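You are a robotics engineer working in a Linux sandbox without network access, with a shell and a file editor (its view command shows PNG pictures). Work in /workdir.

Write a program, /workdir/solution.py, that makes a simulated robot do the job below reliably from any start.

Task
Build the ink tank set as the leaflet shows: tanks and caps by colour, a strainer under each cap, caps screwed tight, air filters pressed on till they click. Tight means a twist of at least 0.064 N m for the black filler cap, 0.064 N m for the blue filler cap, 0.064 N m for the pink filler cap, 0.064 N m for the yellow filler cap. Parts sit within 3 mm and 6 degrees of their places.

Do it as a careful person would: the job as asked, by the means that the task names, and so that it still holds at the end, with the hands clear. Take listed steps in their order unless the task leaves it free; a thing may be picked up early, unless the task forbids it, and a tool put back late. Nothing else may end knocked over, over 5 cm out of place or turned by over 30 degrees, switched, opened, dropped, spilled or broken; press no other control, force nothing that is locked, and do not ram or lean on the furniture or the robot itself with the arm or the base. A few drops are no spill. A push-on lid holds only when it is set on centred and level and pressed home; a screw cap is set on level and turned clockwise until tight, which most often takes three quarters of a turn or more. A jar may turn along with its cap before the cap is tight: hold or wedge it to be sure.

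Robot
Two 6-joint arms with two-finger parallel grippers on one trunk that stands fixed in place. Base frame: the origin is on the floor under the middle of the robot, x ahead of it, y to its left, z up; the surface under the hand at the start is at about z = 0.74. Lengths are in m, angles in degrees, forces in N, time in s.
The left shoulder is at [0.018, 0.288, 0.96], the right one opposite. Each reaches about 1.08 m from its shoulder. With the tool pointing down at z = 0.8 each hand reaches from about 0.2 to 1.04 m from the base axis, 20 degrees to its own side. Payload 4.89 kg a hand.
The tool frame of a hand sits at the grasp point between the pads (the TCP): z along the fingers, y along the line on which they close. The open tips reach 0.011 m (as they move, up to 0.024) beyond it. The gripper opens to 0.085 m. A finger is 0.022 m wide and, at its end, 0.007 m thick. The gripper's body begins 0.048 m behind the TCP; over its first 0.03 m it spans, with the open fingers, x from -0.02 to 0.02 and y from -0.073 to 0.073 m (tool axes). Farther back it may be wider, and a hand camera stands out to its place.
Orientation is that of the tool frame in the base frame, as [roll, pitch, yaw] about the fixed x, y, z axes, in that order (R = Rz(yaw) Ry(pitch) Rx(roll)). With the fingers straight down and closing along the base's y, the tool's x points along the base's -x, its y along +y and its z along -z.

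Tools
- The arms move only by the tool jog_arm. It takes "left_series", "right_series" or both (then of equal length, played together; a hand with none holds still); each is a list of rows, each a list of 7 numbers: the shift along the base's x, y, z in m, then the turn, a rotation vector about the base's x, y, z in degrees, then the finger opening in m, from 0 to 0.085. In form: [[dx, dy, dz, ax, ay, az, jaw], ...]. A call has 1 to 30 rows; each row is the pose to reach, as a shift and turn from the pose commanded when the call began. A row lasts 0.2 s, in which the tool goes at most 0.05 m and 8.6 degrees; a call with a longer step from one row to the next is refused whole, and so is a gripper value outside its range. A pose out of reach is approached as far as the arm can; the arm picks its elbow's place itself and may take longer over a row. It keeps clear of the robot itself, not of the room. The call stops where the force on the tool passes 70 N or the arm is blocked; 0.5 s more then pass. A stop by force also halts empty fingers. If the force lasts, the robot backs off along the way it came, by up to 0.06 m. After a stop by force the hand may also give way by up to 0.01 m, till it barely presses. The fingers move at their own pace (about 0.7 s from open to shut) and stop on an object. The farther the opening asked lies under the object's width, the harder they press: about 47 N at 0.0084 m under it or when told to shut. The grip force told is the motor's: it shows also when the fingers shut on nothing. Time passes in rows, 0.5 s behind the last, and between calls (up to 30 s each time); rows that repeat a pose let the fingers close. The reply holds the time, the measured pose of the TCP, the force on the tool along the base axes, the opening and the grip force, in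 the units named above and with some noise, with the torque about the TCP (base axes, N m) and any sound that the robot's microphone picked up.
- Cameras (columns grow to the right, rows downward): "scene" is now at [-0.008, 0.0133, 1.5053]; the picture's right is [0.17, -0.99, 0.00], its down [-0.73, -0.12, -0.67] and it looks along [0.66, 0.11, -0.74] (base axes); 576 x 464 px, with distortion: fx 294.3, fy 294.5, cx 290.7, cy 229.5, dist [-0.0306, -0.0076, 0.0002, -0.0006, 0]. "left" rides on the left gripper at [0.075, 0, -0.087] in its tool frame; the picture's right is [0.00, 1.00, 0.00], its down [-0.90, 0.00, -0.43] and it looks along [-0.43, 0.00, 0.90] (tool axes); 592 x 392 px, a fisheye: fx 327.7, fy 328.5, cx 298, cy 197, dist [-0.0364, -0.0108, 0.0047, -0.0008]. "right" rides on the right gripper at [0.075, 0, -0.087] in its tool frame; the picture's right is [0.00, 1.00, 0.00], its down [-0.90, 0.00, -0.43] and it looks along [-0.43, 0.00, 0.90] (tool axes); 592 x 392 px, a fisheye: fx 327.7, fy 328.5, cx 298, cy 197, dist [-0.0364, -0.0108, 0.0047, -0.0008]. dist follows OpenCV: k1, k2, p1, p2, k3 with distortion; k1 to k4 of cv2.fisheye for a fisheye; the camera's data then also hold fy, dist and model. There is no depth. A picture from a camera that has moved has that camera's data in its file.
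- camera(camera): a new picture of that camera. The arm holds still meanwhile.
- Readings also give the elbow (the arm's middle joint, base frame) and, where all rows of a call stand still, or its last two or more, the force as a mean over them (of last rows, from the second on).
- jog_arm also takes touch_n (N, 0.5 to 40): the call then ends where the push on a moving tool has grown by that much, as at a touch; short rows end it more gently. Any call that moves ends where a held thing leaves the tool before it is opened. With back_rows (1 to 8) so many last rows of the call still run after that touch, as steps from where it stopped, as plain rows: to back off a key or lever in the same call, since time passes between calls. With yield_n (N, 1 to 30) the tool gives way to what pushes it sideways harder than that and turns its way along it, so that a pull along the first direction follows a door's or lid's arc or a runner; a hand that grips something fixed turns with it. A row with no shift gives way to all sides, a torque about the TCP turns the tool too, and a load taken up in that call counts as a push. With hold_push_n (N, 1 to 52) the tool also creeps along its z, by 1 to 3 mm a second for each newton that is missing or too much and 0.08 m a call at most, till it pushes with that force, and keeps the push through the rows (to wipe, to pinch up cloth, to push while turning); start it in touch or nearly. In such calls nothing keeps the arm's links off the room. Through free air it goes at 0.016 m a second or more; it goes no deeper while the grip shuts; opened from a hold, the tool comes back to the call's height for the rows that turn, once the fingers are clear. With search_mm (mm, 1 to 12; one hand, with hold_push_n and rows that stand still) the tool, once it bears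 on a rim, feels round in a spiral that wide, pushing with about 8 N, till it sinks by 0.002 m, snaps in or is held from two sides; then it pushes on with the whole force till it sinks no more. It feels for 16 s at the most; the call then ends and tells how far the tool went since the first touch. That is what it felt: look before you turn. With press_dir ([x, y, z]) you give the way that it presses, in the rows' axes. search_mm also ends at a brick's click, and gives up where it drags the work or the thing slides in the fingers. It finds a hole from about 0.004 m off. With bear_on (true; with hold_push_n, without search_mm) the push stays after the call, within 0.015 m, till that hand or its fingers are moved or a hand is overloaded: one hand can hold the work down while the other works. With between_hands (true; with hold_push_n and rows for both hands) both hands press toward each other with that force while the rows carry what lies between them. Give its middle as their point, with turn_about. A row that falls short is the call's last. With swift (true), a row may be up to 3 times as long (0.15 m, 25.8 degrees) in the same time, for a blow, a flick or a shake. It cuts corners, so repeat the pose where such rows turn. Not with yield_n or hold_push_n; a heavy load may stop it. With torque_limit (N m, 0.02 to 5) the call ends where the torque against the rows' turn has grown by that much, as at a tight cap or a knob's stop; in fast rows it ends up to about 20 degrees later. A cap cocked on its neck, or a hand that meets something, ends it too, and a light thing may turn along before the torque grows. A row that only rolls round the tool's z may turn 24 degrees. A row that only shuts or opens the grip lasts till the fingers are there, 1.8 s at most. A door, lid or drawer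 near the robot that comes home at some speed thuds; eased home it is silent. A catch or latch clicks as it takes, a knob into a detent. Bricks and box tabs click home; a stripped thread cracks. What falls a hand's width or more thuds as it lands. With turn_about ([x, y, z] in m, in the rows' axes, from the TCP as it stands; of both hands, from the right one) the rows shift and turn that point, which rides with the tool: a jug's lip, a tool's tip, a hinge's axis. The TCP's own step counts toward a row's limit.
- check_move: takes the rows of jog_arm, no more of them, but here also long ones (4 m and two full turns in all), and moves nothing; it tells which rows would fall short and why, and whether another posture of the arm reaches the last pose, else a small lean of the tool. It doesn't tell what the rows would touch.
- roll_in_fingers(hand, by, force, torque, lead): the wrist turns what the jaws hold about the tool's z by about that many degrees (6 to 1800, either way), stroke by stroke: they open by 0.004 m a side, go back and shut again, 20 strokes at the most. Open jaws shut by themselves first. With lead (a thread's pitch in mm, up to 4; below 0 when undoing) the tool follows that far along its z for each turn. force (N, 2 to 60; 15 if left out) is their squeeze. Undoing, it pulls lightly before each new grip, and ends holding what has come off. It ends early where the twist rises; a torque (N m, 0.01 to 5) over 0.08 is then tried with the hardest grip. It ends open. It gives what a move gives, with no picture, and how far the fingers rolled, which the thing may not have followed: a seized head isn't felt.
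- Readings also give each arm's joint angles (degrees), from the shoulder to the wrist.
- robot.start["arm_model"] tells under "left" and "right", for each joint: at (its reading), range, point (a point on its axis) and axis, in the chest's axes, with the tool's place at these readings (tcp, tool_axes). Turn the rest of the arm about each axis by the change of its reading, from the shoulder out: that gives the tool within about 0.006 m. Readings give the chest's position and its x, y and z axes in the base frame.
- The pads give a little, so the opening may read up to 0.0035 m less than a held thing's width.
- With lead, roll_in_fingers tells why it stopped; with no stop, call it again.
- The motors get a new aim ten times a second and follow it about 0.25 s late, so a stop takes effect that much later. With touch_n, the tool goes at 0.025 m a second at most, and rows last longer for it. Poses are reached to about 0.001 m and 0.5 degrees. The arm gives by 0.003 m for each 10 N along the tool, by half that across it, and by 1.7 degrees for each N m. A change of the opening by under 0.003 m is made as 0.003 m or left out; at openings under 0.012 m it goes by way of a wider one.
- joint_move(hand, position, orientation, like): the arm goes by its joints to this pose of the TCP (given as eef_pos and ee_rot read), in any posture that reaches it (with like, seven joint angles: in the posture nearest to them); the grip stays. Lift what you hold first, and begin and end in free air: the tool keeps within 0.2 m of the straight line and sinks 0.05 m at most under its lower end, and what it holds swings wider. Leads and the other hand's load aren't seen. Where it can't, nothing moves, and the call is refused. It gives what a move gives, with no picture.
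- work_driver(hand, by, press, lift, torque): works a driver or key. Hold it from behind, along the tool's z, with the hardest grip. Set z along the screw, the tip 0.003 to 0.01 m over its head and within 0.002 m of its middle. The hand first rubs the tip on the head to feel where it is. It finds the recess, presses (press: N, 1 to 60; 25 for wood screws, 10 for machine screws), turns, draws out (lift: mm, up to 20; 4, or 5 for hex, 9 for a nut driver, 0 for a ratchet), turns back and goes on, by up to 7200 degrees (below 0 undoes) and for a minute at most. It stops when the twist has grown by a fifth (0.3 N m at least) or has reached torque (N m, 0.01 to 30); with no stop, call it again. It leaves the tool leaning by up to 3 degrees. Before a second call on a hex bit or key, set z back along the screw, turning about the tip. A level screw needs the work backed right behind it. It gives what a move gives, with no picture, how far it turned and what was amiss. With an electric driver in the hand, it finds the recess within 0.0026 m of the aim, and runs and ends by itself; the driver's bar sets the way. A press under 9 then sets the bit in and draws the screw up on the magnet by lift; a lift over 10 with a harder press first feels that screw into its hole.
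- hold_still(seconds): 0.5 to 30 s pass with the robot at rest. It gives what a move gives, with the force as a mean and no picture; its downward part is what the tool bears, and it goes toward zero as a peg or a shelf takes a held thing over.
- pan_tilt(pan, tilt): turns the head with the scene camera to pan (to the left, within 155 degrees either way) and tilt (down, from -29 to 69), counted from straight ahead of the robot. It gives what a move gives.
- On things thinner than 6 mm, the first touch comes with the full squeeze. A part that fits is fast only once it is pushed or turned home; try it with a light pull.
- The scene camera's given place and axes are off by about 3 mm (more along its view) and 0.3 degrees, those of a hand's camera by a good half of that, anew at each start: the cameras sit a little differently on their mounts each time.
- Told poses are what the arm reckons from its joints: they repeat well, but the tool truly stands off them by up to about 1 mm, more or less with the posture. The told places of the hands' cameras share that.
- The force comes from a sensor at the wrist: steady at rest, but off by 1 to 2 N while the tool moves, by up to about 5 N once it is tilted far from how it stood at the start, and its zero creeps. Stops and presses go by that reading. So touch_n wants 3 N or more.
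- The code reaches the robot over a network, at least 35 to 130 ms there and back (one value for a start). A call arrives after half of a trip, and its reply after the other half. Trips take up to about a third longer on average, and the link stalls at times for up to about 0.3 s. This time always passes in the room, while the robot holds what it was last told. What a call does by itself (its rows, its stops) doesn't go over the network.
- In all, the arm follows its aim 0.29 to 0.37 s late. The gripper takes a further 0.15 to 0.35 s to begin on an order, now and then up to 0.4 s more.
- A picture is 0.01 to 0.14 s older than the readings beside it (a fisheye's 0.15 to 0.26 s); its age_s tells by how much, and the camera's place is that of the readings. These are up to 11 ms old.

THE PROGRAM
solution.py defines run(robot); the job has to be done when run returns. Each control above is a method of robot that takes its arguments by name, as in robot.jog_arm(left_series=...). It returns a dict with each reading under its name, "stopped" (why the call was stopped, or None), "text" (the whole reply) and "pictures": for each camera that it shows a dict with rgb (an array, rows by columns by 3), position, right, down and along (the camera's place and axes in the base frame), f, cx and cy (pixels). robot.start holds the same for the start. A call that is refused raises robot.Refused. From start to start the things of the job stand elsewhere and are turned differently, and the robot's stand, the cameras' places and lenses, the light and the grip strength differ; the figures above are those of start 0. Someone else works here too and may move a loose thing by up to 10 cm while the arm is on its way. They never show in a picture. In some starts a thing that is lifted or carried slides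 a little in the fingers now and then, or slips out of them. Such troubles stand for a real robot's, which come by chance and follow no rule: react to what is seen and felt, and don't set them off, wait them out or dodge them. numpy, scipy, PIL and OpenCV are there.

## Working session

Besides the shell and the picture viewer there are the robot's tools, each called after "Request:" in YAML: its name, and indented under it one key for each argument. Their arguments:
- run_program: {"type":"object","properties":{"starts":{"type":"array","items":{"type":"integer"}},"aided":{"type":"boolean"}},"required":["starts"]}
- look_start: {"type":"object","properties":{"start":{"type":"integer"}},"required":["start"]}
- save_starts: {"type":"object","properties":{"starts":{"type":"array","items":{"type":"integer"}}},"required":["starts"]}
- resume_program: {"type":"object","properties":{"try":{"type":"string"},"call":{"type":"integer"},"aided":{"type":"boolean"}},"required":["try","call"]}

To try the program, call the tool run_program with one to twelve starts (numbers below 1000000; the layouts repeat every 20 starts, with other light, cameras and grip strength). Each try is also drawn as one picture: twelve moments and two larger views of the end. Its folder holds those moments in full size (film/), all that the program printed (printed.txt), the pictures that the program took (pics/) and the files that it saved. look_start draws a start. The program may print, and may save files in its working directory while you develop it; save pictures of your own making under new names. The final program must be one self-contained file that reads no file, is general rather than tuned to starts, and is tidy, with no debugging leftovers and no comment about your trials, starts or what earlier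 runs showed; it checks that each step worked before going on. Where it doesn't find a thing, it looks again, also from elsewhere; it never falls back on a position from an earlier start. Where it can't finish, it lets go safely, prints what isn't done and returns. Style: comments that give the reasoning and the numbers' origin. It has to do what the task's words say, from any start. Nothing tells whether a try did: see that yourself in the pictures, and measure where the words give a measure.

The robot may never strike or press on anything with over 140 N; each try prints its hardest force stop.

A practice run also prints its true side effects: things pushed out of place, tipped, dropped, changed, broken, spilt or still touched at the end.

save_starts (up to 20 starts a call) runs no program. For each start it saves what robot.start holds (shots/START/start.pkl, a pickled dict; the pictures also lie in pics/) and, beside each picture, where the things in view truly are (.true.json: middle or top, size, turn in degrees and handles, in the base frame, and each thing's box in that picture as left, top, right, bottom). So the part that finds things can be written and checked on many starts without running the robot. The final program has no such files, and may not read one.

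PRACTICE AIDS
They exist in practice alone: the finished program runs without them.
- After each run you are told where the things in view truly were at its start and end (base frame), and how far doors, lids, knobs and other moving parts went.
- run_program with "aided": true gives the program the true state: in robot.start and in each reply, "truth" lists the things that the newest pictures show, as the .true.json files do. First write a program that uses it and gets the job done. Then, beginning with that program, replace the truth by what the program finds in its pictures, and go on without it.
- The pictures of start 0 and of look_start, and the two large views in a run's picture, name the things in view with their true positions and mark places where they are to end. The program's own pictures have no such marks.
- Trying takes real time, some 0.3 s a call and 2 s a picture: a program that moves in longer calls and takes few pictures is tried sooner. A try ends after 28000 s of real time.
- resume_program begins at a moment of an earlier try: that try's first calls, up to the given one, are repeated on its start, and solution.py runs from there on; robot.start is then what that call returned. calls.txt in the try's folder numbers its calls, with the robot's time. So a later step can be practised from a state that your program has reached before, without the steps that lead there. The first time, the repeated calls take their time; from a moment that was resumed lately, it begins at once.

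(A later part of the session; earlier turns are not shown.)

```bash
cd /workdir && cat src/90_job.py src/55_bench.py
```

```text
# ---------------------------------------------------------------- the job

TRIES = 12          # for each part
THREAD = 3 * MM     # a cap sinks by this much a turn, and runs down in two turns
SNUG = 0.09         # N m: the 0.064 asked for, and more than the sensor's noise on top
TIGHT = 0.14        # N m: the twist aimed at; the pads slip on a cap at about 0.24


def pecks():
    """Offsets on a triangular grid of unit step, the nearest first."""
    grid = [np.array([i + j / 2, j * np.sqrt(3) / 2]) for i in range(-3, 4) for j in range(-3, 4)]
    return sorted((p for p in grid if norm(p) < 2.1), key=lambda p: round(norm(p), 3))


class Job(Handler):
    """Builds the set in the leaflet's order."""

    def steps(self):
        """For each step: the parts that would do, and the bay (None for the plate)."""
        bench = self.bench
        yield from (([tank], bay) for bay, tank in enumerate(bench.tanks))
        yield [bench.plate], None
        yield from ((bench.strainers, bay) for bay in range(4))
        yield from (([cap], bay) for bay, cap in enumerate(bench.caps))
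        yield from ((bench.filters, bay) for bay in range(4))

    def build(self):
        steps = list(self.steps())
        try:
            self.persist(self.survey)
            while steps:
                self.install(*steps[0])
                steps.pop(0)
        except Setback as setback:
            print("Stopped:", setback)
            for parts, bay in steps:
                print("Not done:", parts[0].name, "" if bay is None else f"in the {INKS[bay]} bay")
        self.withdraw()

    def persist(self, action):
        """Repeat an action until it works, freeing the hands after each setback."""
        for attempt in range(TRIES):
            try:
                if attempt:
                    self.free_hands()
                return action()
            except (Setback, self.robot.Refused) as setback:
                reason = str(setback)
                print("Again, since", reason)
        raise Setback(reason)

    def free_hands(self):
        """Set down what is still held and rise. What has slipped out has to be found anew."""
        for hand in self.hands:
            part = hand.load
            if part and hand.grips_something:
                self.set_down(hand)
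            elif part or aloft(hand, hand.aim)[2, 3] > hand.aim[2, 3] + 2 * MM:
                self.let_go(hand)
                if part:
                    self.bench.put(part, None)
                self.rise(hand)

    def withdraw(self):
        try:
            self.persist(self.free_hands)
        except Setback as setback:
            print("Not done: letting go, since", setback)
        for hand in self.hands:
            hand.move(*route(self.bench, hand, hand.home))

    def install(self, parts, bay):
        """Fit one of the parts. What a try has achieved is kept for the next."""
        bench = self.bench
        parts = [part for part in parts if part.seat is None]
        seat = shift((0 if bay is None else BAYS[bay]) * MM, *np.array(parts[0].way.seat) * MM)
        finish = {"plate": self.settle, "cap": self.screw, "filter": self.click}.get(parts[0].kind)

        def attempt():
            if bench.holder.pose is None:
                self.find(bench.holder)
            spot = carry(bench.holder.pose, seat[:3, 3])
            hand = self.hand_for(spot)
            if not hand.calibrated:
                self.calibrate(hand)
            # A part that was lost over its place may have dropped into it.
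            placed = [part for part in parts if part.seat is not None] + [
                part for part in parts if part.pose is None and part.trace is not None
                and norm((part.trace - spot)[:2]) < 0.03]
            if placed and self.inspect(hand, placed[0], seat):
                part = placed[0]
            else:
                part = self.fetch(hand, parts, seat)
                self.insert(hand, part, seat, bay)
            if finish:
                finish(hand, part)
            if not self.inspect(hand, part, seat):
                raise Setback(f"the {part.name} isn't seen in its place")

        self.persist(attempt)

    def hand_for(self, spot):
        for hand in self.hands:
            if hand.stretch(tool_at([*spot[:2], CLEAR + 0.02])) < 0 and spot[1] * hand.side > -0.25:
                return hand
        raise Setback("the holder is out of reach")

    def fetch(self, hand, parts, seat):
        """Take whichever of the parts is easiest. Where three tries in a row have failed, it lies
        badly, and is pushed elsewhere."""
        self.errand = hand, self.bench.holder.pose @ seat
        for _ in range(6):
            known = [part for part in parts if part.pose is not None]
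            known.sort(key=lambda part: (part.misses, not part.upright, norm(part.trace - hand.base)))
            if not known:
                self.find(parts[0])
            elif known[0].misses > 2:
                self.push_clear(known[0])
            else:
                for part in known:
                    for grip in self.takings(part)[:1]:
                        self.pick(part, grip)
                        return part
                self.relocate(known[0])
        raise Setback(f"the {parts[0].name} can't be brought into reach")

    def along_row(self, hand, point):
        """The tool pose at a point of the holder's frame with the jaws closing along the row,
        if possible with the camera at the front, away from the leaflet."""
        tools = [self.bench.holder.pose @ tool_at(point, yaw) for yaw in (90, -90)]
        return max(tools, key=lambda tool: (abs(hand.roll(tool)) < 120) - abs(hand.roll(tool)) / 1e3)

    def view_set(self, hand, tool_of, aside):
        """Look at the set from beside `tool_of()`, and follow it if it has been moved."""
        holder = self.bench.holder
        for _ in range(3):
            self.travel(hand, aloft(hand, tool_of() @ shift(*np.array(aside) * MM)))
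            view = self.look(hand)
            try:
                self.sight(holder, view)
                return view
            except Setback:
                if holder.pose is None:
                    self.find(holder)
        raise Setback("the holder can't be made out")

    def insert(self, hand, part, seat, bay):
        """Lower the held part into its place. If it lands on the rim it is lifted and tried a
        little to the side: sliding it would drag the tank, which is loose in its bay."""
        bench, way = self.bench, part.way
        spin = np.eye(4)
        if part.is_round:
            spin = turn(z=tool_yaw(self.along_row(hand, seat[:3, 3])) - yaw_of(bench.holder.pose))

        def goal():
            return raised(bench.holder.pose @ seat @ spin, way.rest * MM) @ inv(hand.held)

        view = self.view_set(hand, goal, way.aside)
        if part.is_round:
            tank = bench.tanks[bay]
            fit = Fit([view], socket(part, tank), tank.pose, (2, 2, 0.01, 0, 0, 0), (5, 3, 2, 2),
                      bench.others(tank, *bench.strainers))
            if fit.score > 0.5 and fit.count > 8:
                seat = shift(*fit.step[:2] * MM) @ seat
        if tool_lean(goal()) > 8:
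            raise Setback(f"the {part.name} has turned in the fingers")
        self.travel(hand, raised(goal(), (way.entry + 4) * MM))
        offsets = pecks()
        for count in range(len(offsets)):
            target = shift(*offsets.pop(0) * way.play * MM) @ goal()
            if count:
                start = raised(target, (way.entry + 3) * MM)
                hand.go(at_height(hand.aim, start[2, 3]), start, pace=0.01, rest=1)
            hand.move(raised(target, -5 * MM), pace=0.0012, touch_n=4)
            if not hand.grips_something:
                raise Setback(f"the {part.name} slipped out of the fingers")
            if hand.pose[2, 3] > goal()[2, 3] + way.slack * MM:
                before = goal()
                self.look(hand)         # a part that has slid in the fingers stops the hand higher
                if norm(goal()[:3, 3] - before[:3, 3]) > 1 * MM:
                    offsets = pecks()
            if hand.pose[2, 3] <= goal()[2, 3] + way.slack * MM:
                break
        else:
            raise Setback(f"the {part.name} doesn't go in")
        if part.is_round:
            seat = shift(*carry(inv(bench.holder.pose) @ hand.pose, hand.held[:3, 3])[:2], seat[2, 3])
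        part.seat = seat
        self.let_go(hand)
        bench.put(bench.holder, bench.holder.pose)
        if part.kind != "cap":
            self.rise(hand)

    def inspect(self, hand, part, seat):
        """Whether the part is seen in its place, with most of its colour and of its outline.
        If not, it has to be found and fitted anew."""
        bench = self.bench
        seat = seat if part.seat is None else part.seat
        view = self.view_set(hand, lambda: self.along_row(hand, seat[:3, 3]), (-20, 0))
        shape, others = part.shape[:1] if part.kind == "strainer" else part.shape, bench.others(part)
        fit = Fit([view], shape, bench.holder.pose @ seat, (2, 2, 2, 1, 1, 0 if part.is_round else 1),
                  others=others)
        seen = norm(fit.step[:3]) < 4 + part.way.rest and 0.5 < min(
            colour_share(view, part, fit.pose, others), edge_share(view, shape, fit.pose, others))
        part.seat = seat if seen else None
        bench.put(part, bench.holder.pose @ seat if seen else None)
        return seen

    def touch(self, hand, point):
        """Touch the set with the shut finger tips. Returns the height that the TCP has when they
        are at this point of the holder's frame."""
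        tool = raised(self.along_row(hand, point), tip_reach(0))
        hand.jaw = 0.0
        self.travel(hand, raised(tool, 10 * MM))
        if not hand.move(raised(tool, -7 * MM), pace=0.0012, touch_n=4):
            raise Setback("there was nothing to touch")
        return tool[2, 3]

    def settle(self, hand, plate):
        """The tanks have play in their bays, so either end of the plate may hang on the 6 mm boss
        of an air pin. Rubbing it round in a small circle drops it home."""
        for x in (-PITCH, PITCH):
            level = self.touch(hand, np.array([x, 4, PLATE_TOP]) * MM)
            for radius in (2.5 * MM, 3.5 * MM):
                if hand.pose[2, 3] > level + 2 * MM:
                    circle = circle_points(np.zeros(3), radius)[0][::2]
                    hand.follow([shift(*step) @ hand.aim for step in circle] + [hand.aim], hold_push_n=6)
            down = hand.pose[2, 3] < level + 2 * MM
            self.rise(hand)
            if not down:
                raise Setback(f"the {plate.name} doesn't go down")

    def click(self, hand, part):
        """Push the filter on, no harder than it takes; such fits need up to 45 N."""
        def clicked():
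            return any("snap" in sound for sound in hand.sounds)

        self.touch(hand, part.seat[:3, 3] + UP * FILTER_TOP * MM)
        for push in (18, 28, 38, 50):
            if not clicked():
                # The loaded arm creeps sideways, which would jam the filter on its pin: give way.
                relief = shift(*1.5 * hand.force[:2] * GIVE[:2])
                hand.follow([relief @ hand.aim] * 5, hold_push_n=push)
        self.rise(hand)
        if not clicked():
            raise Setback("the air filter didn't click")

    def screw(self, hand, cap):
        """Turn the cap clockwise, stroke by stroke, until it is tight; briskly only while it is
        known to be far from down."""
        way, width = cap.way, cap.way.widths[0] * MM
        axis = carry(self.bench.holder.pose, cap.seat[:3, 3])
        axis[2] += THREAD + (way.grip - way.bite) * MM + tip_reach(width)
        just_set_on = norm(hand.aim[:3, 3] - axis) < 10 * MM
        hand.jaw = open_for(width)
        if not just_set_on:
            self.travel(hand, tool_at(axis, hand.heading(tool_at(axis))))
        for count in range(7):
            hand.spin(hand.roll(hand.aim) - 158)
            hand.go(tool_at(axis, tool_yaw(hand.aim)))
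            zero = hand.twist
            hand.set_jaw(width - way.squeeze * MM)
            if not hand.grips_something:
                raise Setback(f"the fingers didn't close on the {cap.name}")
            tight = self.stroke(hand, zero, 18 if just_set_on and count < 2 else 9.5)
            self.let_go(hand)
            if tight:
                break
        self.rise(hand)
        if not tight:
            raise Setback(f"the {cap.name} doesn't get tight")
        level = self.touch(hand, cap.seat[:3, 3] + UP * CAP_TOP * MM)
        down = hand.pose[2, 3] < level + 2 * MM
        self.rise(hand)
        if not down:
            raise Setback(f"the {cap.name} is stiff but not down")

    @staticmethod
    def stroke(hand, zero, step):
        """Turn as far as the wrist goes. The push keeps the cap in its thread and gives the holder
        the friction on the table not to turn along. Where the twist rises, go on in small steps
        and measure it at rest. Returns whether the cap is tight."""
        while hand.roll(hand.aim) > -110:
            stopped = hand.spin(hand.roll(hand.aim) + 115, step, hold_push_n=8, torque_limit=0.08)
            if stopped or hand.twist - zero > 0.05:
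                twists = []
                while len(twists) < 10 and hand.roll(hand.aim) > -162 and hand.twist - zero < TIGHT:
                    hand.spin(4, hold_push_n=12)
                    twists.append(hand.twist - zero)
                if hand.twist - zero > TIGHT or np.mean(twists[-3:] or [0]) > SNUG:
                    return True
        return False


def run(robot):
    Job(robot).build()


# ---------------------------------------------------------------- what is known of the table

class Bench:
    """All the things on the table, with their poses as far as they are known."""

    def __init__(self):
        self.leaflet, self.rack, self.stand = make_leaflet(), make_rack(), make_stand()
        self.holder, self.plate = make_holder(), make_plate()
        self.tanks = [make_tank(ink) for ink in INKS]
        self.caps = [make_cap(ink) for ink in INKS]
        self.strainers = [make_strainer() for _ in INKS]
        self.filters = [make_filter() for _ in INKS]
        # Each group is masked before the next is sought: the leaflet shows parts, necks look like
        # caps, and any tank has black print.
        self.groups = [[self.leaflet], [self.holder], [self.plate],
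                       *([tank] for tank in self.tanks[::-1]), [self.rack],
                       *([cap] for cap in self.caps[::-1]), self.strainers, self.filters]
        self.parts = [part for group in self.groups for part in group] + [self.stand]
        self.carried = None
        self.seen_at = []

    def known(self, *but):
        return [part for part in self.parts if part.pose is not None and part not in but]

    def others(self, *but):
        return [(part.shape, part.pose) for part in self.known(*but)]

    def fitted(self):
        return [part for part in self.parts if part.seat is not None]

    def gaps(self, points, *but):
        """Each point's distance from the things. The leaflet is known less well, by 6 mm."""
        return np.min([np.ones(len(points))] + [part.gaps(points) - (part is self.leaflet) * 6 * MM
                                                for part in self.known(*but)], 0)

    def over_table(self, spots):
        """Which spots (x, y) are surely over the table: those among where things have stood."""
        if len(self.seen_at) < 4:
            return np.zeros(spots.shape[:-1], bool)
        return Delaunay(self.seen_at).find_simplex(spots) >= 0

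    def whole_set(self):
        """The holder with all that is fitted, as one part."""
        shape = self.holder.shape + [Shifted(piece, part.seat[:3, 3])
                                     for part in self.fitted() for piece in part.shape]
        if self.plate.seat is None:
            return Part("holder", "holder", shape, "black", (0, 0, 20), [np.eye(4)])
        return Part("holder", "holder", shape, "grey", (0, 0, PLATE_TOP), [np.eye(4)])

    def put(self, part, pose):
        """Note a pose, or with None that it isn't known. Fitted parts go with the holder."""
        if pose is not None:
            part.trace = pose[:3, 3]
            if part is self.holder:
                pose = standing(part.trace, yaw_of(pose))
        part.pose = pose
        if part is self.holder:
            for fitted in self.fitted():
                self.put(fitted, None if pose is None else pose @ fitted.seat)

    def confirm(self, part, view):
        """Whether the view shows the part within a few mm of its pose, which is then corrected."""
        shape, own = part.shape, [part]
        if part is self.holder:
            shape, own = self.whole_set().shape, [part, *self.fitted()]
        others = self.others(*own)
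        resting = resting_freedom(part, part.pose)
        fit = Fit([view], shape, part.pose, resting, NARROW, others)
        if fit.score < 0.7:
            fit = max(fit, Fit([view], shape, part.pose, resting, WIDE, others), key=lambda f: f.score)
        fit = or_propped(fit, view, part, part.pose, others)
        if fit.count < 20 or fit.score < (0.4 if part is self.holder else 0.55):
            return False
        if part in (self.holder, self.plate):       # these look much the same a bay farther on
            here, *beside = (edge_share(view, shape, fit.pose @ shift(bays * PITCH * MM), others)
                             for bays in (0, -1, 1))
            if max(beside) > here + 0.04:
                return False
        self.put(part, fit.pose)
        return True

    def locate(self, views, fallen=False, only=None):
        """Seek the missing things in the views, or `only` one kind near its trace; with
        `fallen`, however they may lie."""
        for group in self.groups:
            wanted = [part for part in group if part.pose is None and part.seat is None
                      and part is not self.carried and only in (None, part)]
            if not wanted:
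                continue
            part = self.whole_set() if wanted[0] is self.holder else wanted[0]
            rests = part.rests if fallen else part.rests[:1]
            floors = [TABLE]
            if fallen and part.way and self.holder.pose is not None:        # or on top of the set
                top = RIM if self.plate.seat is None else PLATE_TOP
                floors.append(TABLE + (BAY_FLOOR + NECK_TOP if part is self.plate else top) * MM)
            usable = [view for view in views if view.fisheye or part is self.leaflet]
            others, near = self.others(), only and only.trace
            sightings = [[found for floor in floors
                          for found in search(view, part, others, rests, floor, near)]
                         for view in usable]
            for pose in self.believed(part, usable, sightings):
                if wanted and self.has_room(part, pose):
                    self.put(wanted.pop(0), pose)
                    self.seen_at.append(pose[:2, 3])
            if part is self.leaflet and part.pose is not None:      # one view leaves its range vague
                self.put(part, Fit(views, part.shape, part.pose, (20, 20, 20, 1, 3, 3), WIDE * 2).pose)
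            if part is self.plate and part.pose is not None and self.stand.pose is None:
                self.stand.pose = standing(part.trace, yaw_of(part.pose))

    def believed(self, part, views, sightings):
        """The sighted poses, those first that the views agree on best. A view that has a pose in
        full sight and doesn't show the part there counts against it."""
        others, ranked = self.others(), []
        for quality, pose in itertools.chain(*sightings):
            votes, weights = [], []
            for view, seen in zip(views, sightings):
                vote = max([q for q, other in seen if alike(part, pose, other)], default=0.0)
                clear = view.shows(carry(pose, part.corners), others).mean() > 0.9
                votes.append(vote)
                weights.append((vote > 0 or clear) / norm(view.eye - pose[:3, 3]) ** 2)
            support = np.average(votes, weights=weights) if quality > 0 else 0.0
            if quality > 0.25 and support > 0.17:
                ranked.append((support + 0.2 * quality, pose))
        return [pose for _, pose in sorted(ranked, key=lambda r: -r[0])]

    def has_room(self, part, pose):
        """Whether the part could be there: if raised, over the holder; not in another thing; and
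        not so near one of its kind that it may be the same one, seen from elsewhere."""
        middle = carry(pose, [part.corners.mean(0)])
        if carry(pose, part.corners)[:, 2].min() > TABLE + (RIM - 5) * MM and (
                self.holder.pose is None
                or self.holder.gaps(np.array([[*middle[0, :2], TABLE + RIM * MM]]))[0] > 3 * MM):
            return False
        supports = (self.rack, self.stand) if lean_of(pose) < 20 else ()
        return all(other.gaps(middle)[0] > (12 if other.name == part.name else 4) * MM
                   for other in self.known(*supports))


def alike(part, a, b):
    """Whether two sightings from different places can be of the same thing lying the same way."""
    reach, axis = 0.012 + 0.06 * part.radius, 2 if part.is_round or part.kind == "leaflet" else 0
    cosine = a[:3, axis] @ b[:3, axis]
    return (norm(a[:3, 3] - b[:3, 3]) < reach and abs(a[2, 3] - b[2, 3]) < 6 * MM
            and (abs(cosine) if part.kind == "rack" else cosine) > 0.9)
```

```bash
cd /workdir && cat src/10_geometry.py src/20_shapes.py src/30_parts.py
```

```text
import functools
import itertools
from collections import namedtuple

import cv2
import numpy as np
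from scipy import ndimage, sparse
from scipy.sparse.csgraph import dijkstra
from scipy.spatial import Delaunay
from scipy.spatial.transform import Rotation

MM = 0.001
TABLE = 0.74          # height of the table top, from the task's description
UP = np.array([0.0, 0.0, 1.0])


# ---------------------------------------------------------------- poses (4 x 4 matrices)

def shift(x=0.0, y=0.0, z=0.0):
    pose = np.eye(4)
    pose[:3, 3] = x, y, z
    return pose


def turn(x=0.0, y=0.0, z=0.0):
    """The turn by a rotation vector in degrees."""
    pose = np.eye(4)
    pose[:3, :3] = cv2.Rodrigues(np.radians([float(x), float(y), float(z)]))[0]
    return pose


def inv(pose):
    out = np.eye(4)
    out[:3, :3] = pose[:3, :3].T
    out[:3, 3] = -pose[:3, :3].T @ pose[:3, 3]
    return out


def carry(pose, points):
    return np.asarray(points, float) @ pose[:3, :3].T + pose[:3, 3]


def nudged(pose, step):
    """The pose after a shift (mm) and a turn (degrees) along its own axes."""
    return pose @ shift(*(np.asarray(step[:3]) * MM)) @ turn(*step[3:6])


def standing(xy, yaw=0.0, z=TABLE):
    return shift(xy[0], xy[1], z) @ turn(z=yaw)


def yaw_of(pose):
    return np.degrees(np.arctan2(pose[1, 0], pose[0, 0]))


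def lean_of(pose):
    return np.degrees(np.arccos(np.clip(pose[2, 2], -1, 1)))


def turn_between(a, b):
    """The rotation vector (degrees, base axes) that takes pose a to pose b."""
    return Rotation.from_matrix(b[:3, :3] @ a[:3, :3].T).as_rotvec(degrees=True)


def wrap(angle):
    return (angle + 180.0) % 360.0 - 180.0


def norm(v):
    return np.linalg.norm(v, axis=-1)


def unit(v):
    return v / np.maximum(norm(v), 1e-12)[..., None]


# ---------------------------------------------------------------- shapes
# A part is a list of boxes, cylinders and flat marks, given in mm in the part's own frame.
# Each can tell where a ray enters it and which outline it shows to an eye. An outline is a
# set of points, each with its tangent and a direction that points out of the shape.

def line_points(a, b, outward):
    count = int(np.clip(norm(b - a) / (1.6 * MM), 3, 60))
    along = (np.arange(count)[:, None] + 0.5) / count
    return a + (b - a) * along, np.tile(unit(b - a), (count, 1)), np.tile(outward, (count, 1))


def circle_points(centre, radius):
    angle = np.linspace(0, 2 * np.pi, int(np.clip(radius / MM * 5, 20, 56)), endpoint=False)
    radial = np.stack([np.cos(angle), np.sin(angle), 0 * angle], 1)
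    return centre + radius * radial, np.cross(UP, radial), radial


def joined(pieces):
    return [np.concatenate([p[k] for p in pieces] + [np.zeros((0, 3))]) for k in range(3)]


def slab_span(origin, rays, low, high):
    rays = np.where(np.abs(rays) < 1e-12, 1e-12, rays)
    a, b = (low - origin) / rays, (high - origin) / rays
    return np.minimum(a, b), np.maximum(a, b)


def outside(excess):
    """The distance to a solid (below 0 inside it), from how far a point passes each of its bounds."""
    return norm(np.maximum(excess, 0)) + np.minimum(excess.max(-1), 0)


class Box:
    flat = False

    def __init__(self, x, y, z, colour):
        self.ends = np.sort(np.array([x, y, z], float), 1).T * MM
        self.colour = self.edge = colour
        self.corners = np.array(list(itertools.product(*self.ends.T)))

    def gap(self, points):
        return outside(np.abs(points - self.ends.mean(0)) - (self.ends[1] - self.ends[0]) / 2)

    def entry(self, eye, rays):
        near, far = slab_span(eye, rays, *self.ends)
        near, far = near.max(-1), far.min(-1)
        return np.where((near < far) & (near > 0), near, np.inf)

    def outline(self, eye):
        seen = [eye < self.ends[0], eye > self.ends[1]]
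        pieces = []
        for (i, j), p, q in itertools.product(((0, 1), (0, 2), (1, 2)), (0, 1), (0, 1)):
            if seen[p][i] != seen[q][j]:        # between a face that is seen and one that isn't
                ends, outward = self.ends.copy(), np.zeros(3)
                ends[:, i], ends[:, j] = self.ends[p, i], self.ends[q, j]
                outward[i], outward[j] = 2 * p - 1, 2 * q - 1
                pieces.append(line_points(*ends, outward))
        return joined(pieces)


class Cylinder:
    flat = False

    def __init__(self, radius, z, colour, at=(0, 0)):
        self.radius, self.z, self.at = radius * MM, np.array(z) * MM, np.array([*at, 0]) * MM
        self.colour = self.edge = colour
        self.corners = np.concatenate([circle_points(self.at + z * UP, self.radius)[0][::3]
                                       for z in self.z])

    def gap(self, points):
        return outside(np.stack([norm((points - self.at)[:, :2]) - self.radius,
                                 np.abs(points[:, 2] - self.z.mean()) - np.ptp(self.z) / 2], 1))

    def entry(self, eye, rays):
        start = (eye - self.at)[:2]
        a = np.maximum((rays[..., :2] ** 2).sum(-1), 1e-12)
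        b = rays[..., :2] @ start
        square = b * b - a * (start @ start - self.radius ** 2)
        root = np.sqrt(np.maximum(square, 0))
        near, far = slab_span(eye[2], rays[..., 2], *self.z)
        near, far = np.maximum(near, (-b - root) / a), np.minimum(far, (-b + root) / a)
        return np.where((square > 0) & (near < far) & (near > 0), near, np.inf)

    def outline(self, eye):
        pieces = []
        for z, side in zip(self.z, (-1, 1)):
            points, tangents, radial = circle_points(self.at + z * UP, self.radius)
            wall_seen = ((eye - points) * radial).sum(1) > 0
            keep = wall_seen != ((eye[2] - z) * side > 0)
            pieces.append((points[keep], tangents[keep], radial[keep] + side * UP))
        away = (eye - self.at)[:2]
        if norm(away) > self.radius * 1.05:
            for side in (-1, 1):
                angle = np.arctan2(away[1], away[0]) + side * np.arccos(self.radius / norm(away))
                radial = np.array([np.cos(angle), np.sin(angle), 0])
                foot = self.at + self.radius * radial
                pieces.append(line_points(foot + self.z[0] * UP, foot + self.z[1] * UP, radial))
        return joined(pieces)


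class Mark:
    """A flat disc (size: its radius) or rectangle on a face: a label, a dot or a hole's mouth.
    `edge` names the colour by which its outline is found, which lies round it for a hole."""

    flat, corners = True, np.zeros((0, 3))

    def __init__(self, size, at, colour, edge=None, hole=False, facing=(0, 0, 0)):
        self.frame = shift(*np.array(at) * MM) @ turn(*facing)
        self.size, self.colour, self.edge = np.array(size) * MM, colour, edge
        if np.isscalar(size):
            points, tangents, outward = circle_points(np.zeros(3), self.size)
        else:
            x, y = np.diag([*self.size / 2, 0])[:2]
            points, tangents, outward = joined([line_points(u - v, u + v, unit(u))
                                                for u, v in ((x, y), (-x, y), (y, x), (-y, x))])
        axes = self.frame[:3, :3].T
        self.rim = carry(self.frame, points), tangents @ axes, outward @ axes * (-1 if hole else 1)

    def entry(self, eye, rays):
        eye, rays = carry(inv(self.frame), eye), rays @ self.frame[:3, :3]
        distance = -eye[2] / np.minimum(rays[..., 2], -1e-9)
        spot = eye[:2] + rays[..., :2] * distance[..., None]
        inside = (np.abs(spot) < self.size / 2).all(-1) if self.size.ndim else norm(spot) < self.size
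        return np.where(inside & (distance > 0), distance - 0.01 * MM, np.inf)

    def outline(self, eye):
        return self.rim if carry(inv(self.frame), eye)[2] > 0 else joined([])

    def gap(self, points):
        return np.full(len(points), np.inf)


class Shifted:
    """A piece of a fitted part, as a piece of the whole set."""

    def __init__(self, piece, offset):
        self.piece, self.offset = piece, offset
        self.colour, self.edge, self.flat = piece.colour, piece.edge, piece.flat
        self.corners = piece.corners + offset

    def gap(self, points):
        return self.piece.gap(points - self.offset)

    def entry(self, eye, rays):
        return self.piece.entry(eye - self.offset, rays)

    def outline(self, eye):
        points, tangents, outward = self.piece.outline(eye - self.offset)
        return points + self.offset, tangents, outward


def first_hit(shape, eye, rays):
    """For each ray the distance to the shape (inf for a miss) and which piece it meets (-1)."""
    distances = np.stack([s.entry(eye, rays) for s in shape])
    nearest = distances.min(0)
    return nearest, np.where(np.isfinite(nearest), distances.argmin(0), -1)


def tip_reach(opening):
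    """How far the finger tips stand beyond the TCP: 11 mm when open, 24 mm when shut, and in
    between on the arc of the fingers' 57 mm links."""
    return min(24.0, np.sqrt(57.0 ** 2 - (opening / MM / 2 - 5.0) ** 2) - 32.0) * MM


def gripper_shape(opening):
    """Body, pads and links in the tool frame, 1.5 mm or more oversized in width."""
    half, tip = opening / MM / 2, tip_reach(opening) / MM
    inner = max(half - 12, min(half, 15))
    shape = [Box((-21.5, 21.5), (-75, 75), (-80, -48), "hand")]
    for side in (-1, 1):
        shape += [Box((-12.5, 12.5), (side * (half - 0.5), side * (half + 12)),
                      (tip - 40, tip + 1.5), "hand"),
                  Box((-16, 16), (side * (half + 3), side * (half + 26)), (-48, tip - 32), "hand"),
                  Box((-19, 19), (side * inner, side * min(half + 42, 75)), (-48, tip - 42), "hand")]
    return shape


def surface_points(boxes, spacing):
    clouds = []
    for box in boxes:
        axes = [np.linspace(low, high, int((high - low) / spacing) + 2) for low, high in box.ends.T]
        grid = np.stack(np.meshgrid(*axes), -1).reshape(-1, 3)
        clouds.append(grid[box.gap(grid) > -0.01 * MM])
    return np.concatenate(clouds)


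@functools.lru_cache
def hand_points(opening):
    """Points all over the gripper, its camera and its flange, to test for room."""
    behind = [Box((20, 100), (-25, 25), (-125, -72), "hand"),
              Box((-40, 40), (-40, 40), (-190, -80), "hand")]
    return np.concatenate([surface_points(gripper_shape(opening), 7 * MM),
                           surface_points(behind, 14 * MM)])


# ---------------------------------------------------------------- the parts
# Sizes are in mm, measured in close pictures. Each frame has its origin under the part's middle,
# z up, and -y toward the front of the finished set (the holder's label ledge).

INKS = ("black", "blue", "pink", "yellow")      # the leaflet's order, K C M Y
BAYS, PITCH = (-78, -26, 26, 78), 52            # x of the bays' middles, and their spacing
BAY_FLOOR, RIM = 8, 28                          # heights in the holder
SHOULDER, NECK_TOP, PIN_TOP = 70, 92, 83        # heights on a tank
NECK_Y, PIN_Y = -11, 18
PLATE_THICK = 5
COLLAR, STRAINER_TOP = 17, 25                   # a strainer hangs by its collar
CAP_TOP, FILTER_TOP = 24.6, 20
PLATE_TOP = BAY_FLOOR + SHOULDER + PLATE_THICK

# How each kind is handled, in mm.
#   grip, bite: the height on the part that the pads hold, and how far the tips go past it
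#   widths:     what the jaws meet along the part's y and along its x
#   squeeze:    how far under the width the jaws are told to go (4 gives 18 N, 6.5 gives 27 N)
#   seat:       y and z of its place in the holder
#   rest:       how far above that place the fingers leave it, to be screwed or pressed home
#   entry:      how far above `rest` it lands if it misses its hole
#   slack:      how far above `rest` it may stop and still be in its hole
#   play:       the step between tries at that hole, a little less than the hole's free width
#   aside:      the hand's shift (tool x, y) at which the camera sees the place past the part
Way = namedtuple("Way", "grip bite widths squeeze seat rest entry slack play aside")
WAYS = {
    "tank": Way(58, 12, (56, 36), 6, (0, BAY_FLOOR), 0, RIM - BAY_FLOOR, 8, 1.8, (-60, 0)),
    "plate": Way(2.5, 5.5, (55, 204), 6, (0, BAY_FLOOR + SHOULDER), 3, 19, 2.8, 1.4, (0, 70)),
    "strainer": Way(21.5, 3, (20.2, 20.2), 4.2, (NECK_Y, PLATE_TOP), 0, COLLAR, 7, 1.6, (-10, 0)),
    "cap": Way(17, 6, (28.8, 28.8), 6.5, (NECK_Y, 86), 6, 16.2, 5, 1.3, (-16, 0)),
    "filter": Way(13.5, 6, (17.2, 17.2), 7, (PIN_Y, 84), 1.3, 5.7, 2.8, 1.1, (-3, 0)),
}


class Part:
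    """A thing on the table. `colour` is the one to look for first, `anchor` the middle of that
    colour, and `rests` the ways in which it can lie (the usual one first). `pose` is where it is,
    if that is known, `trace` where it last was, and `seat` its place in the holder's frame once
    it is fitted. `misses` counts the failed grips at it."""

    def __init__(self, kind, name, shape, colour, anchor, rests, is_round=False):
        self.kind, self.name, self.shape, self.colour = kind, name, shape, colour
        self.anchor, self.rests, self.is_round = np.array(anchor) * MM, rests, is_round
        self.corners = np.concatenate([piece.corners for piece in shape])
        self.radius = norm(self.corners).max()
        self.way = WAYS.get(kind)
        self.pose = self.trace = self.seat = None
        self.misses = 0

    @property
    def upright(self):
        return lean_of(self.pose) < 20

    @property
    def heights(self):
        return carry(self.pose, self.corners)[:, 2]

    def hull(self):
        """Points all over the box that holds the part."""
        return surface_points([Box(*zip(self.corners.min(0) / MM, self.corners.max(0) / MM), None)],
                              10 * MM)

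    def gaps(self, points):
        """Each point's distance from the part; a rough one if all are far off."""
        local = carry(inv(self.pose), points)
        rough = norm(local) - self.radius
        return rough if rough.min() > 0.08 else np.min([s.gap(local) for s in self.shape], 0)


def lying(height, *rotation):
    return shift(z=height * MM) @ turn(*rotation)


def make_holder():
    shape = [Box((-104.5, 104.5), (-34.4, 34.4), (0, RIM), "black"),
             Box((-104.5, 104.5), (-52.4, -34), (0, 6), "black")]
    shape += [Mark((32.5, 15.7), (x, -43.5, 6), ink, "label") for x, ink in zip(BAYS, INKS)]
    return Part("holder", "holder", shape, "black", (0, 0, 20), [np.eye(4)])


def make_tank(ink):
    shape = [Box((-17.9, 17.9), (-27.9, 27.9), (3, SHOULDER), "white"),
             Box((-15, 15), (-25, 25), (0, 3), None),
             Cylinder(11, (SHOULDER, NECK_TOP), ink, at=(0, NECK_Y)),
             Cylinder(4.8, (SHOULDER, 76), None, at=(0, PIN_Y)),
             Cylinder(2.3, (76, PIN_TOP), None, at=(0, PIN_Y)),
             Mark(7.8, (0, NECK_Y, NECK_TOP), None, None if ink == "black" else ink, hole=True),
             Mark((30, 45), (0, -27.9, 45.5), None, facing=(90, 0, 0)),
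             Mark((35.8, 10), (0, 27.9, 61), ink, facing=(-90, 0, 0))]
    shape += [Mark((10, 53.8), (side * 17.9, 1, 61), ink, facing=(0, side * 90, 0))
              for side in (-1, 1)]
    rests = [np.eye(4), lying(18, 0, 90, 0), lying(18, 0, -90, 0),
             lying(28, 90, 0, 0), lying(28, -90, 0, 0)]
    return Part("tank", ink + " tank", shape, ink, (0, NECK_Y, 84), rests)


def socket(part, tank):
    """What this part first has to pass on its tank: the air pin, the neck or the strainer's head."""
    if part.kind == "filter":
        return [Mark(2.3, (0, PIN_Y, PIN_TOP), "white", "label")]
    if part.kind == "strainer":
        return [tank.shape[2], tank.shape[5]]
    head, _, mouth = make_strainer().shape
    return [Shifted(piece, np.array([0, NECK_Y, NECK_TOP - COLLAR]) * MM) for piece in (head, mouth)]


def make_plate():
    shape = [Box((-102, 102), (-27.5, 27.5), (0, PLATE_THICK), "grey")]
    for x, (y, radius) in itertools.product(BAYS, ((NECK_Y, 12), (PIN_Y, 5.8))):
        shape.append(Mark(radius, (x, y, PLATE_THICK), "hole", "grey", hole=True))
    return Part("plate", "cover plate", shape, "grey", (0, 0, 2.5), [lying(12), np.eye(4)])


def make_strainer():
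    shape = [Cylinder(10.2, (COLLAR, STRAINER_TOP), "green"), Cylinder(6.4, (0, COLLAR), "mesh"),
             Mark(6.5, (0, 0, STRAINER_TOP), None, "green", hole=True)]
    rests = [np.eye(4), lying(STRAINER_TOP, 180, 0, 0), lying(6.3, 0, 78, 0)]
    return Part("strainer", "strainer", shape, "green", (0, 0, 22), rests, True)


def make_cap(ink):
    shape = [Cylinder(14.6, (0, CAP_TOP), ink),
             Mark(11.1, (0, 0, 0), None, "label", hole=True, facing=(180, 0, 0))]
    rests = [np.eye(4), lying(CAP_TOP, 180, 0, 0), lying(14.5, 0, 90, 0)]
    return Part("cap", ink + " cap", shape, ink, (0, 0, 13), rests, True)


def make_filter():
    shape = [Cylinder(8.6, (9, 19.1), "orange"), Cylinder(6.85, (0, 9), "orange"),
             Mark(2.55, (0, 0, 20.9), None, "white"), Mark(4, (0, 0, 0), None, facing=(180, 0, 0))]
    rests = [np.eye(4), lying(FILTER_TOP, 180, 0, 0), lying(8.6, 0, 90, 0)]
    return Part("filter", "air filter", shape, "orange", (0, 0, 11), rests, True)


def make_rack():
    shape = [Box((-100, 100), (-18, 18), (0, 17), "brown")]
    shape += [Mark(8, (x, 0, 17), None) for x in BAYS]
    return Part("rack", "strainer rack", shape, "brown", (0, 0, 12), [np.eye(4)])


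def make_stand():
    """The two rails on which the plate lies at first, and the low battens between them."""
    shape = [Box((x - 6, x + 6), (-40, 40), (0, 12), "brown") for x in (-64, 64)]
    shape += [Box((-64, 64), (y - 5, y + 5), (0, 4), "brown") for y in (-29, 29)]
    return Part("stand", "plate stand", shape, "brown", (0, 0, 4), [np.eye(4)])


def make_leaflet():
    """An A3 sheet on a card that leans back by 30 degrees."""
    shape = [Box((-210, 210), (0, 4), (0, 307), "paper")]
    return Part("leaflet", "leaflet", shape, "white", (0, 0, 150), [turn(x=-30)])
```

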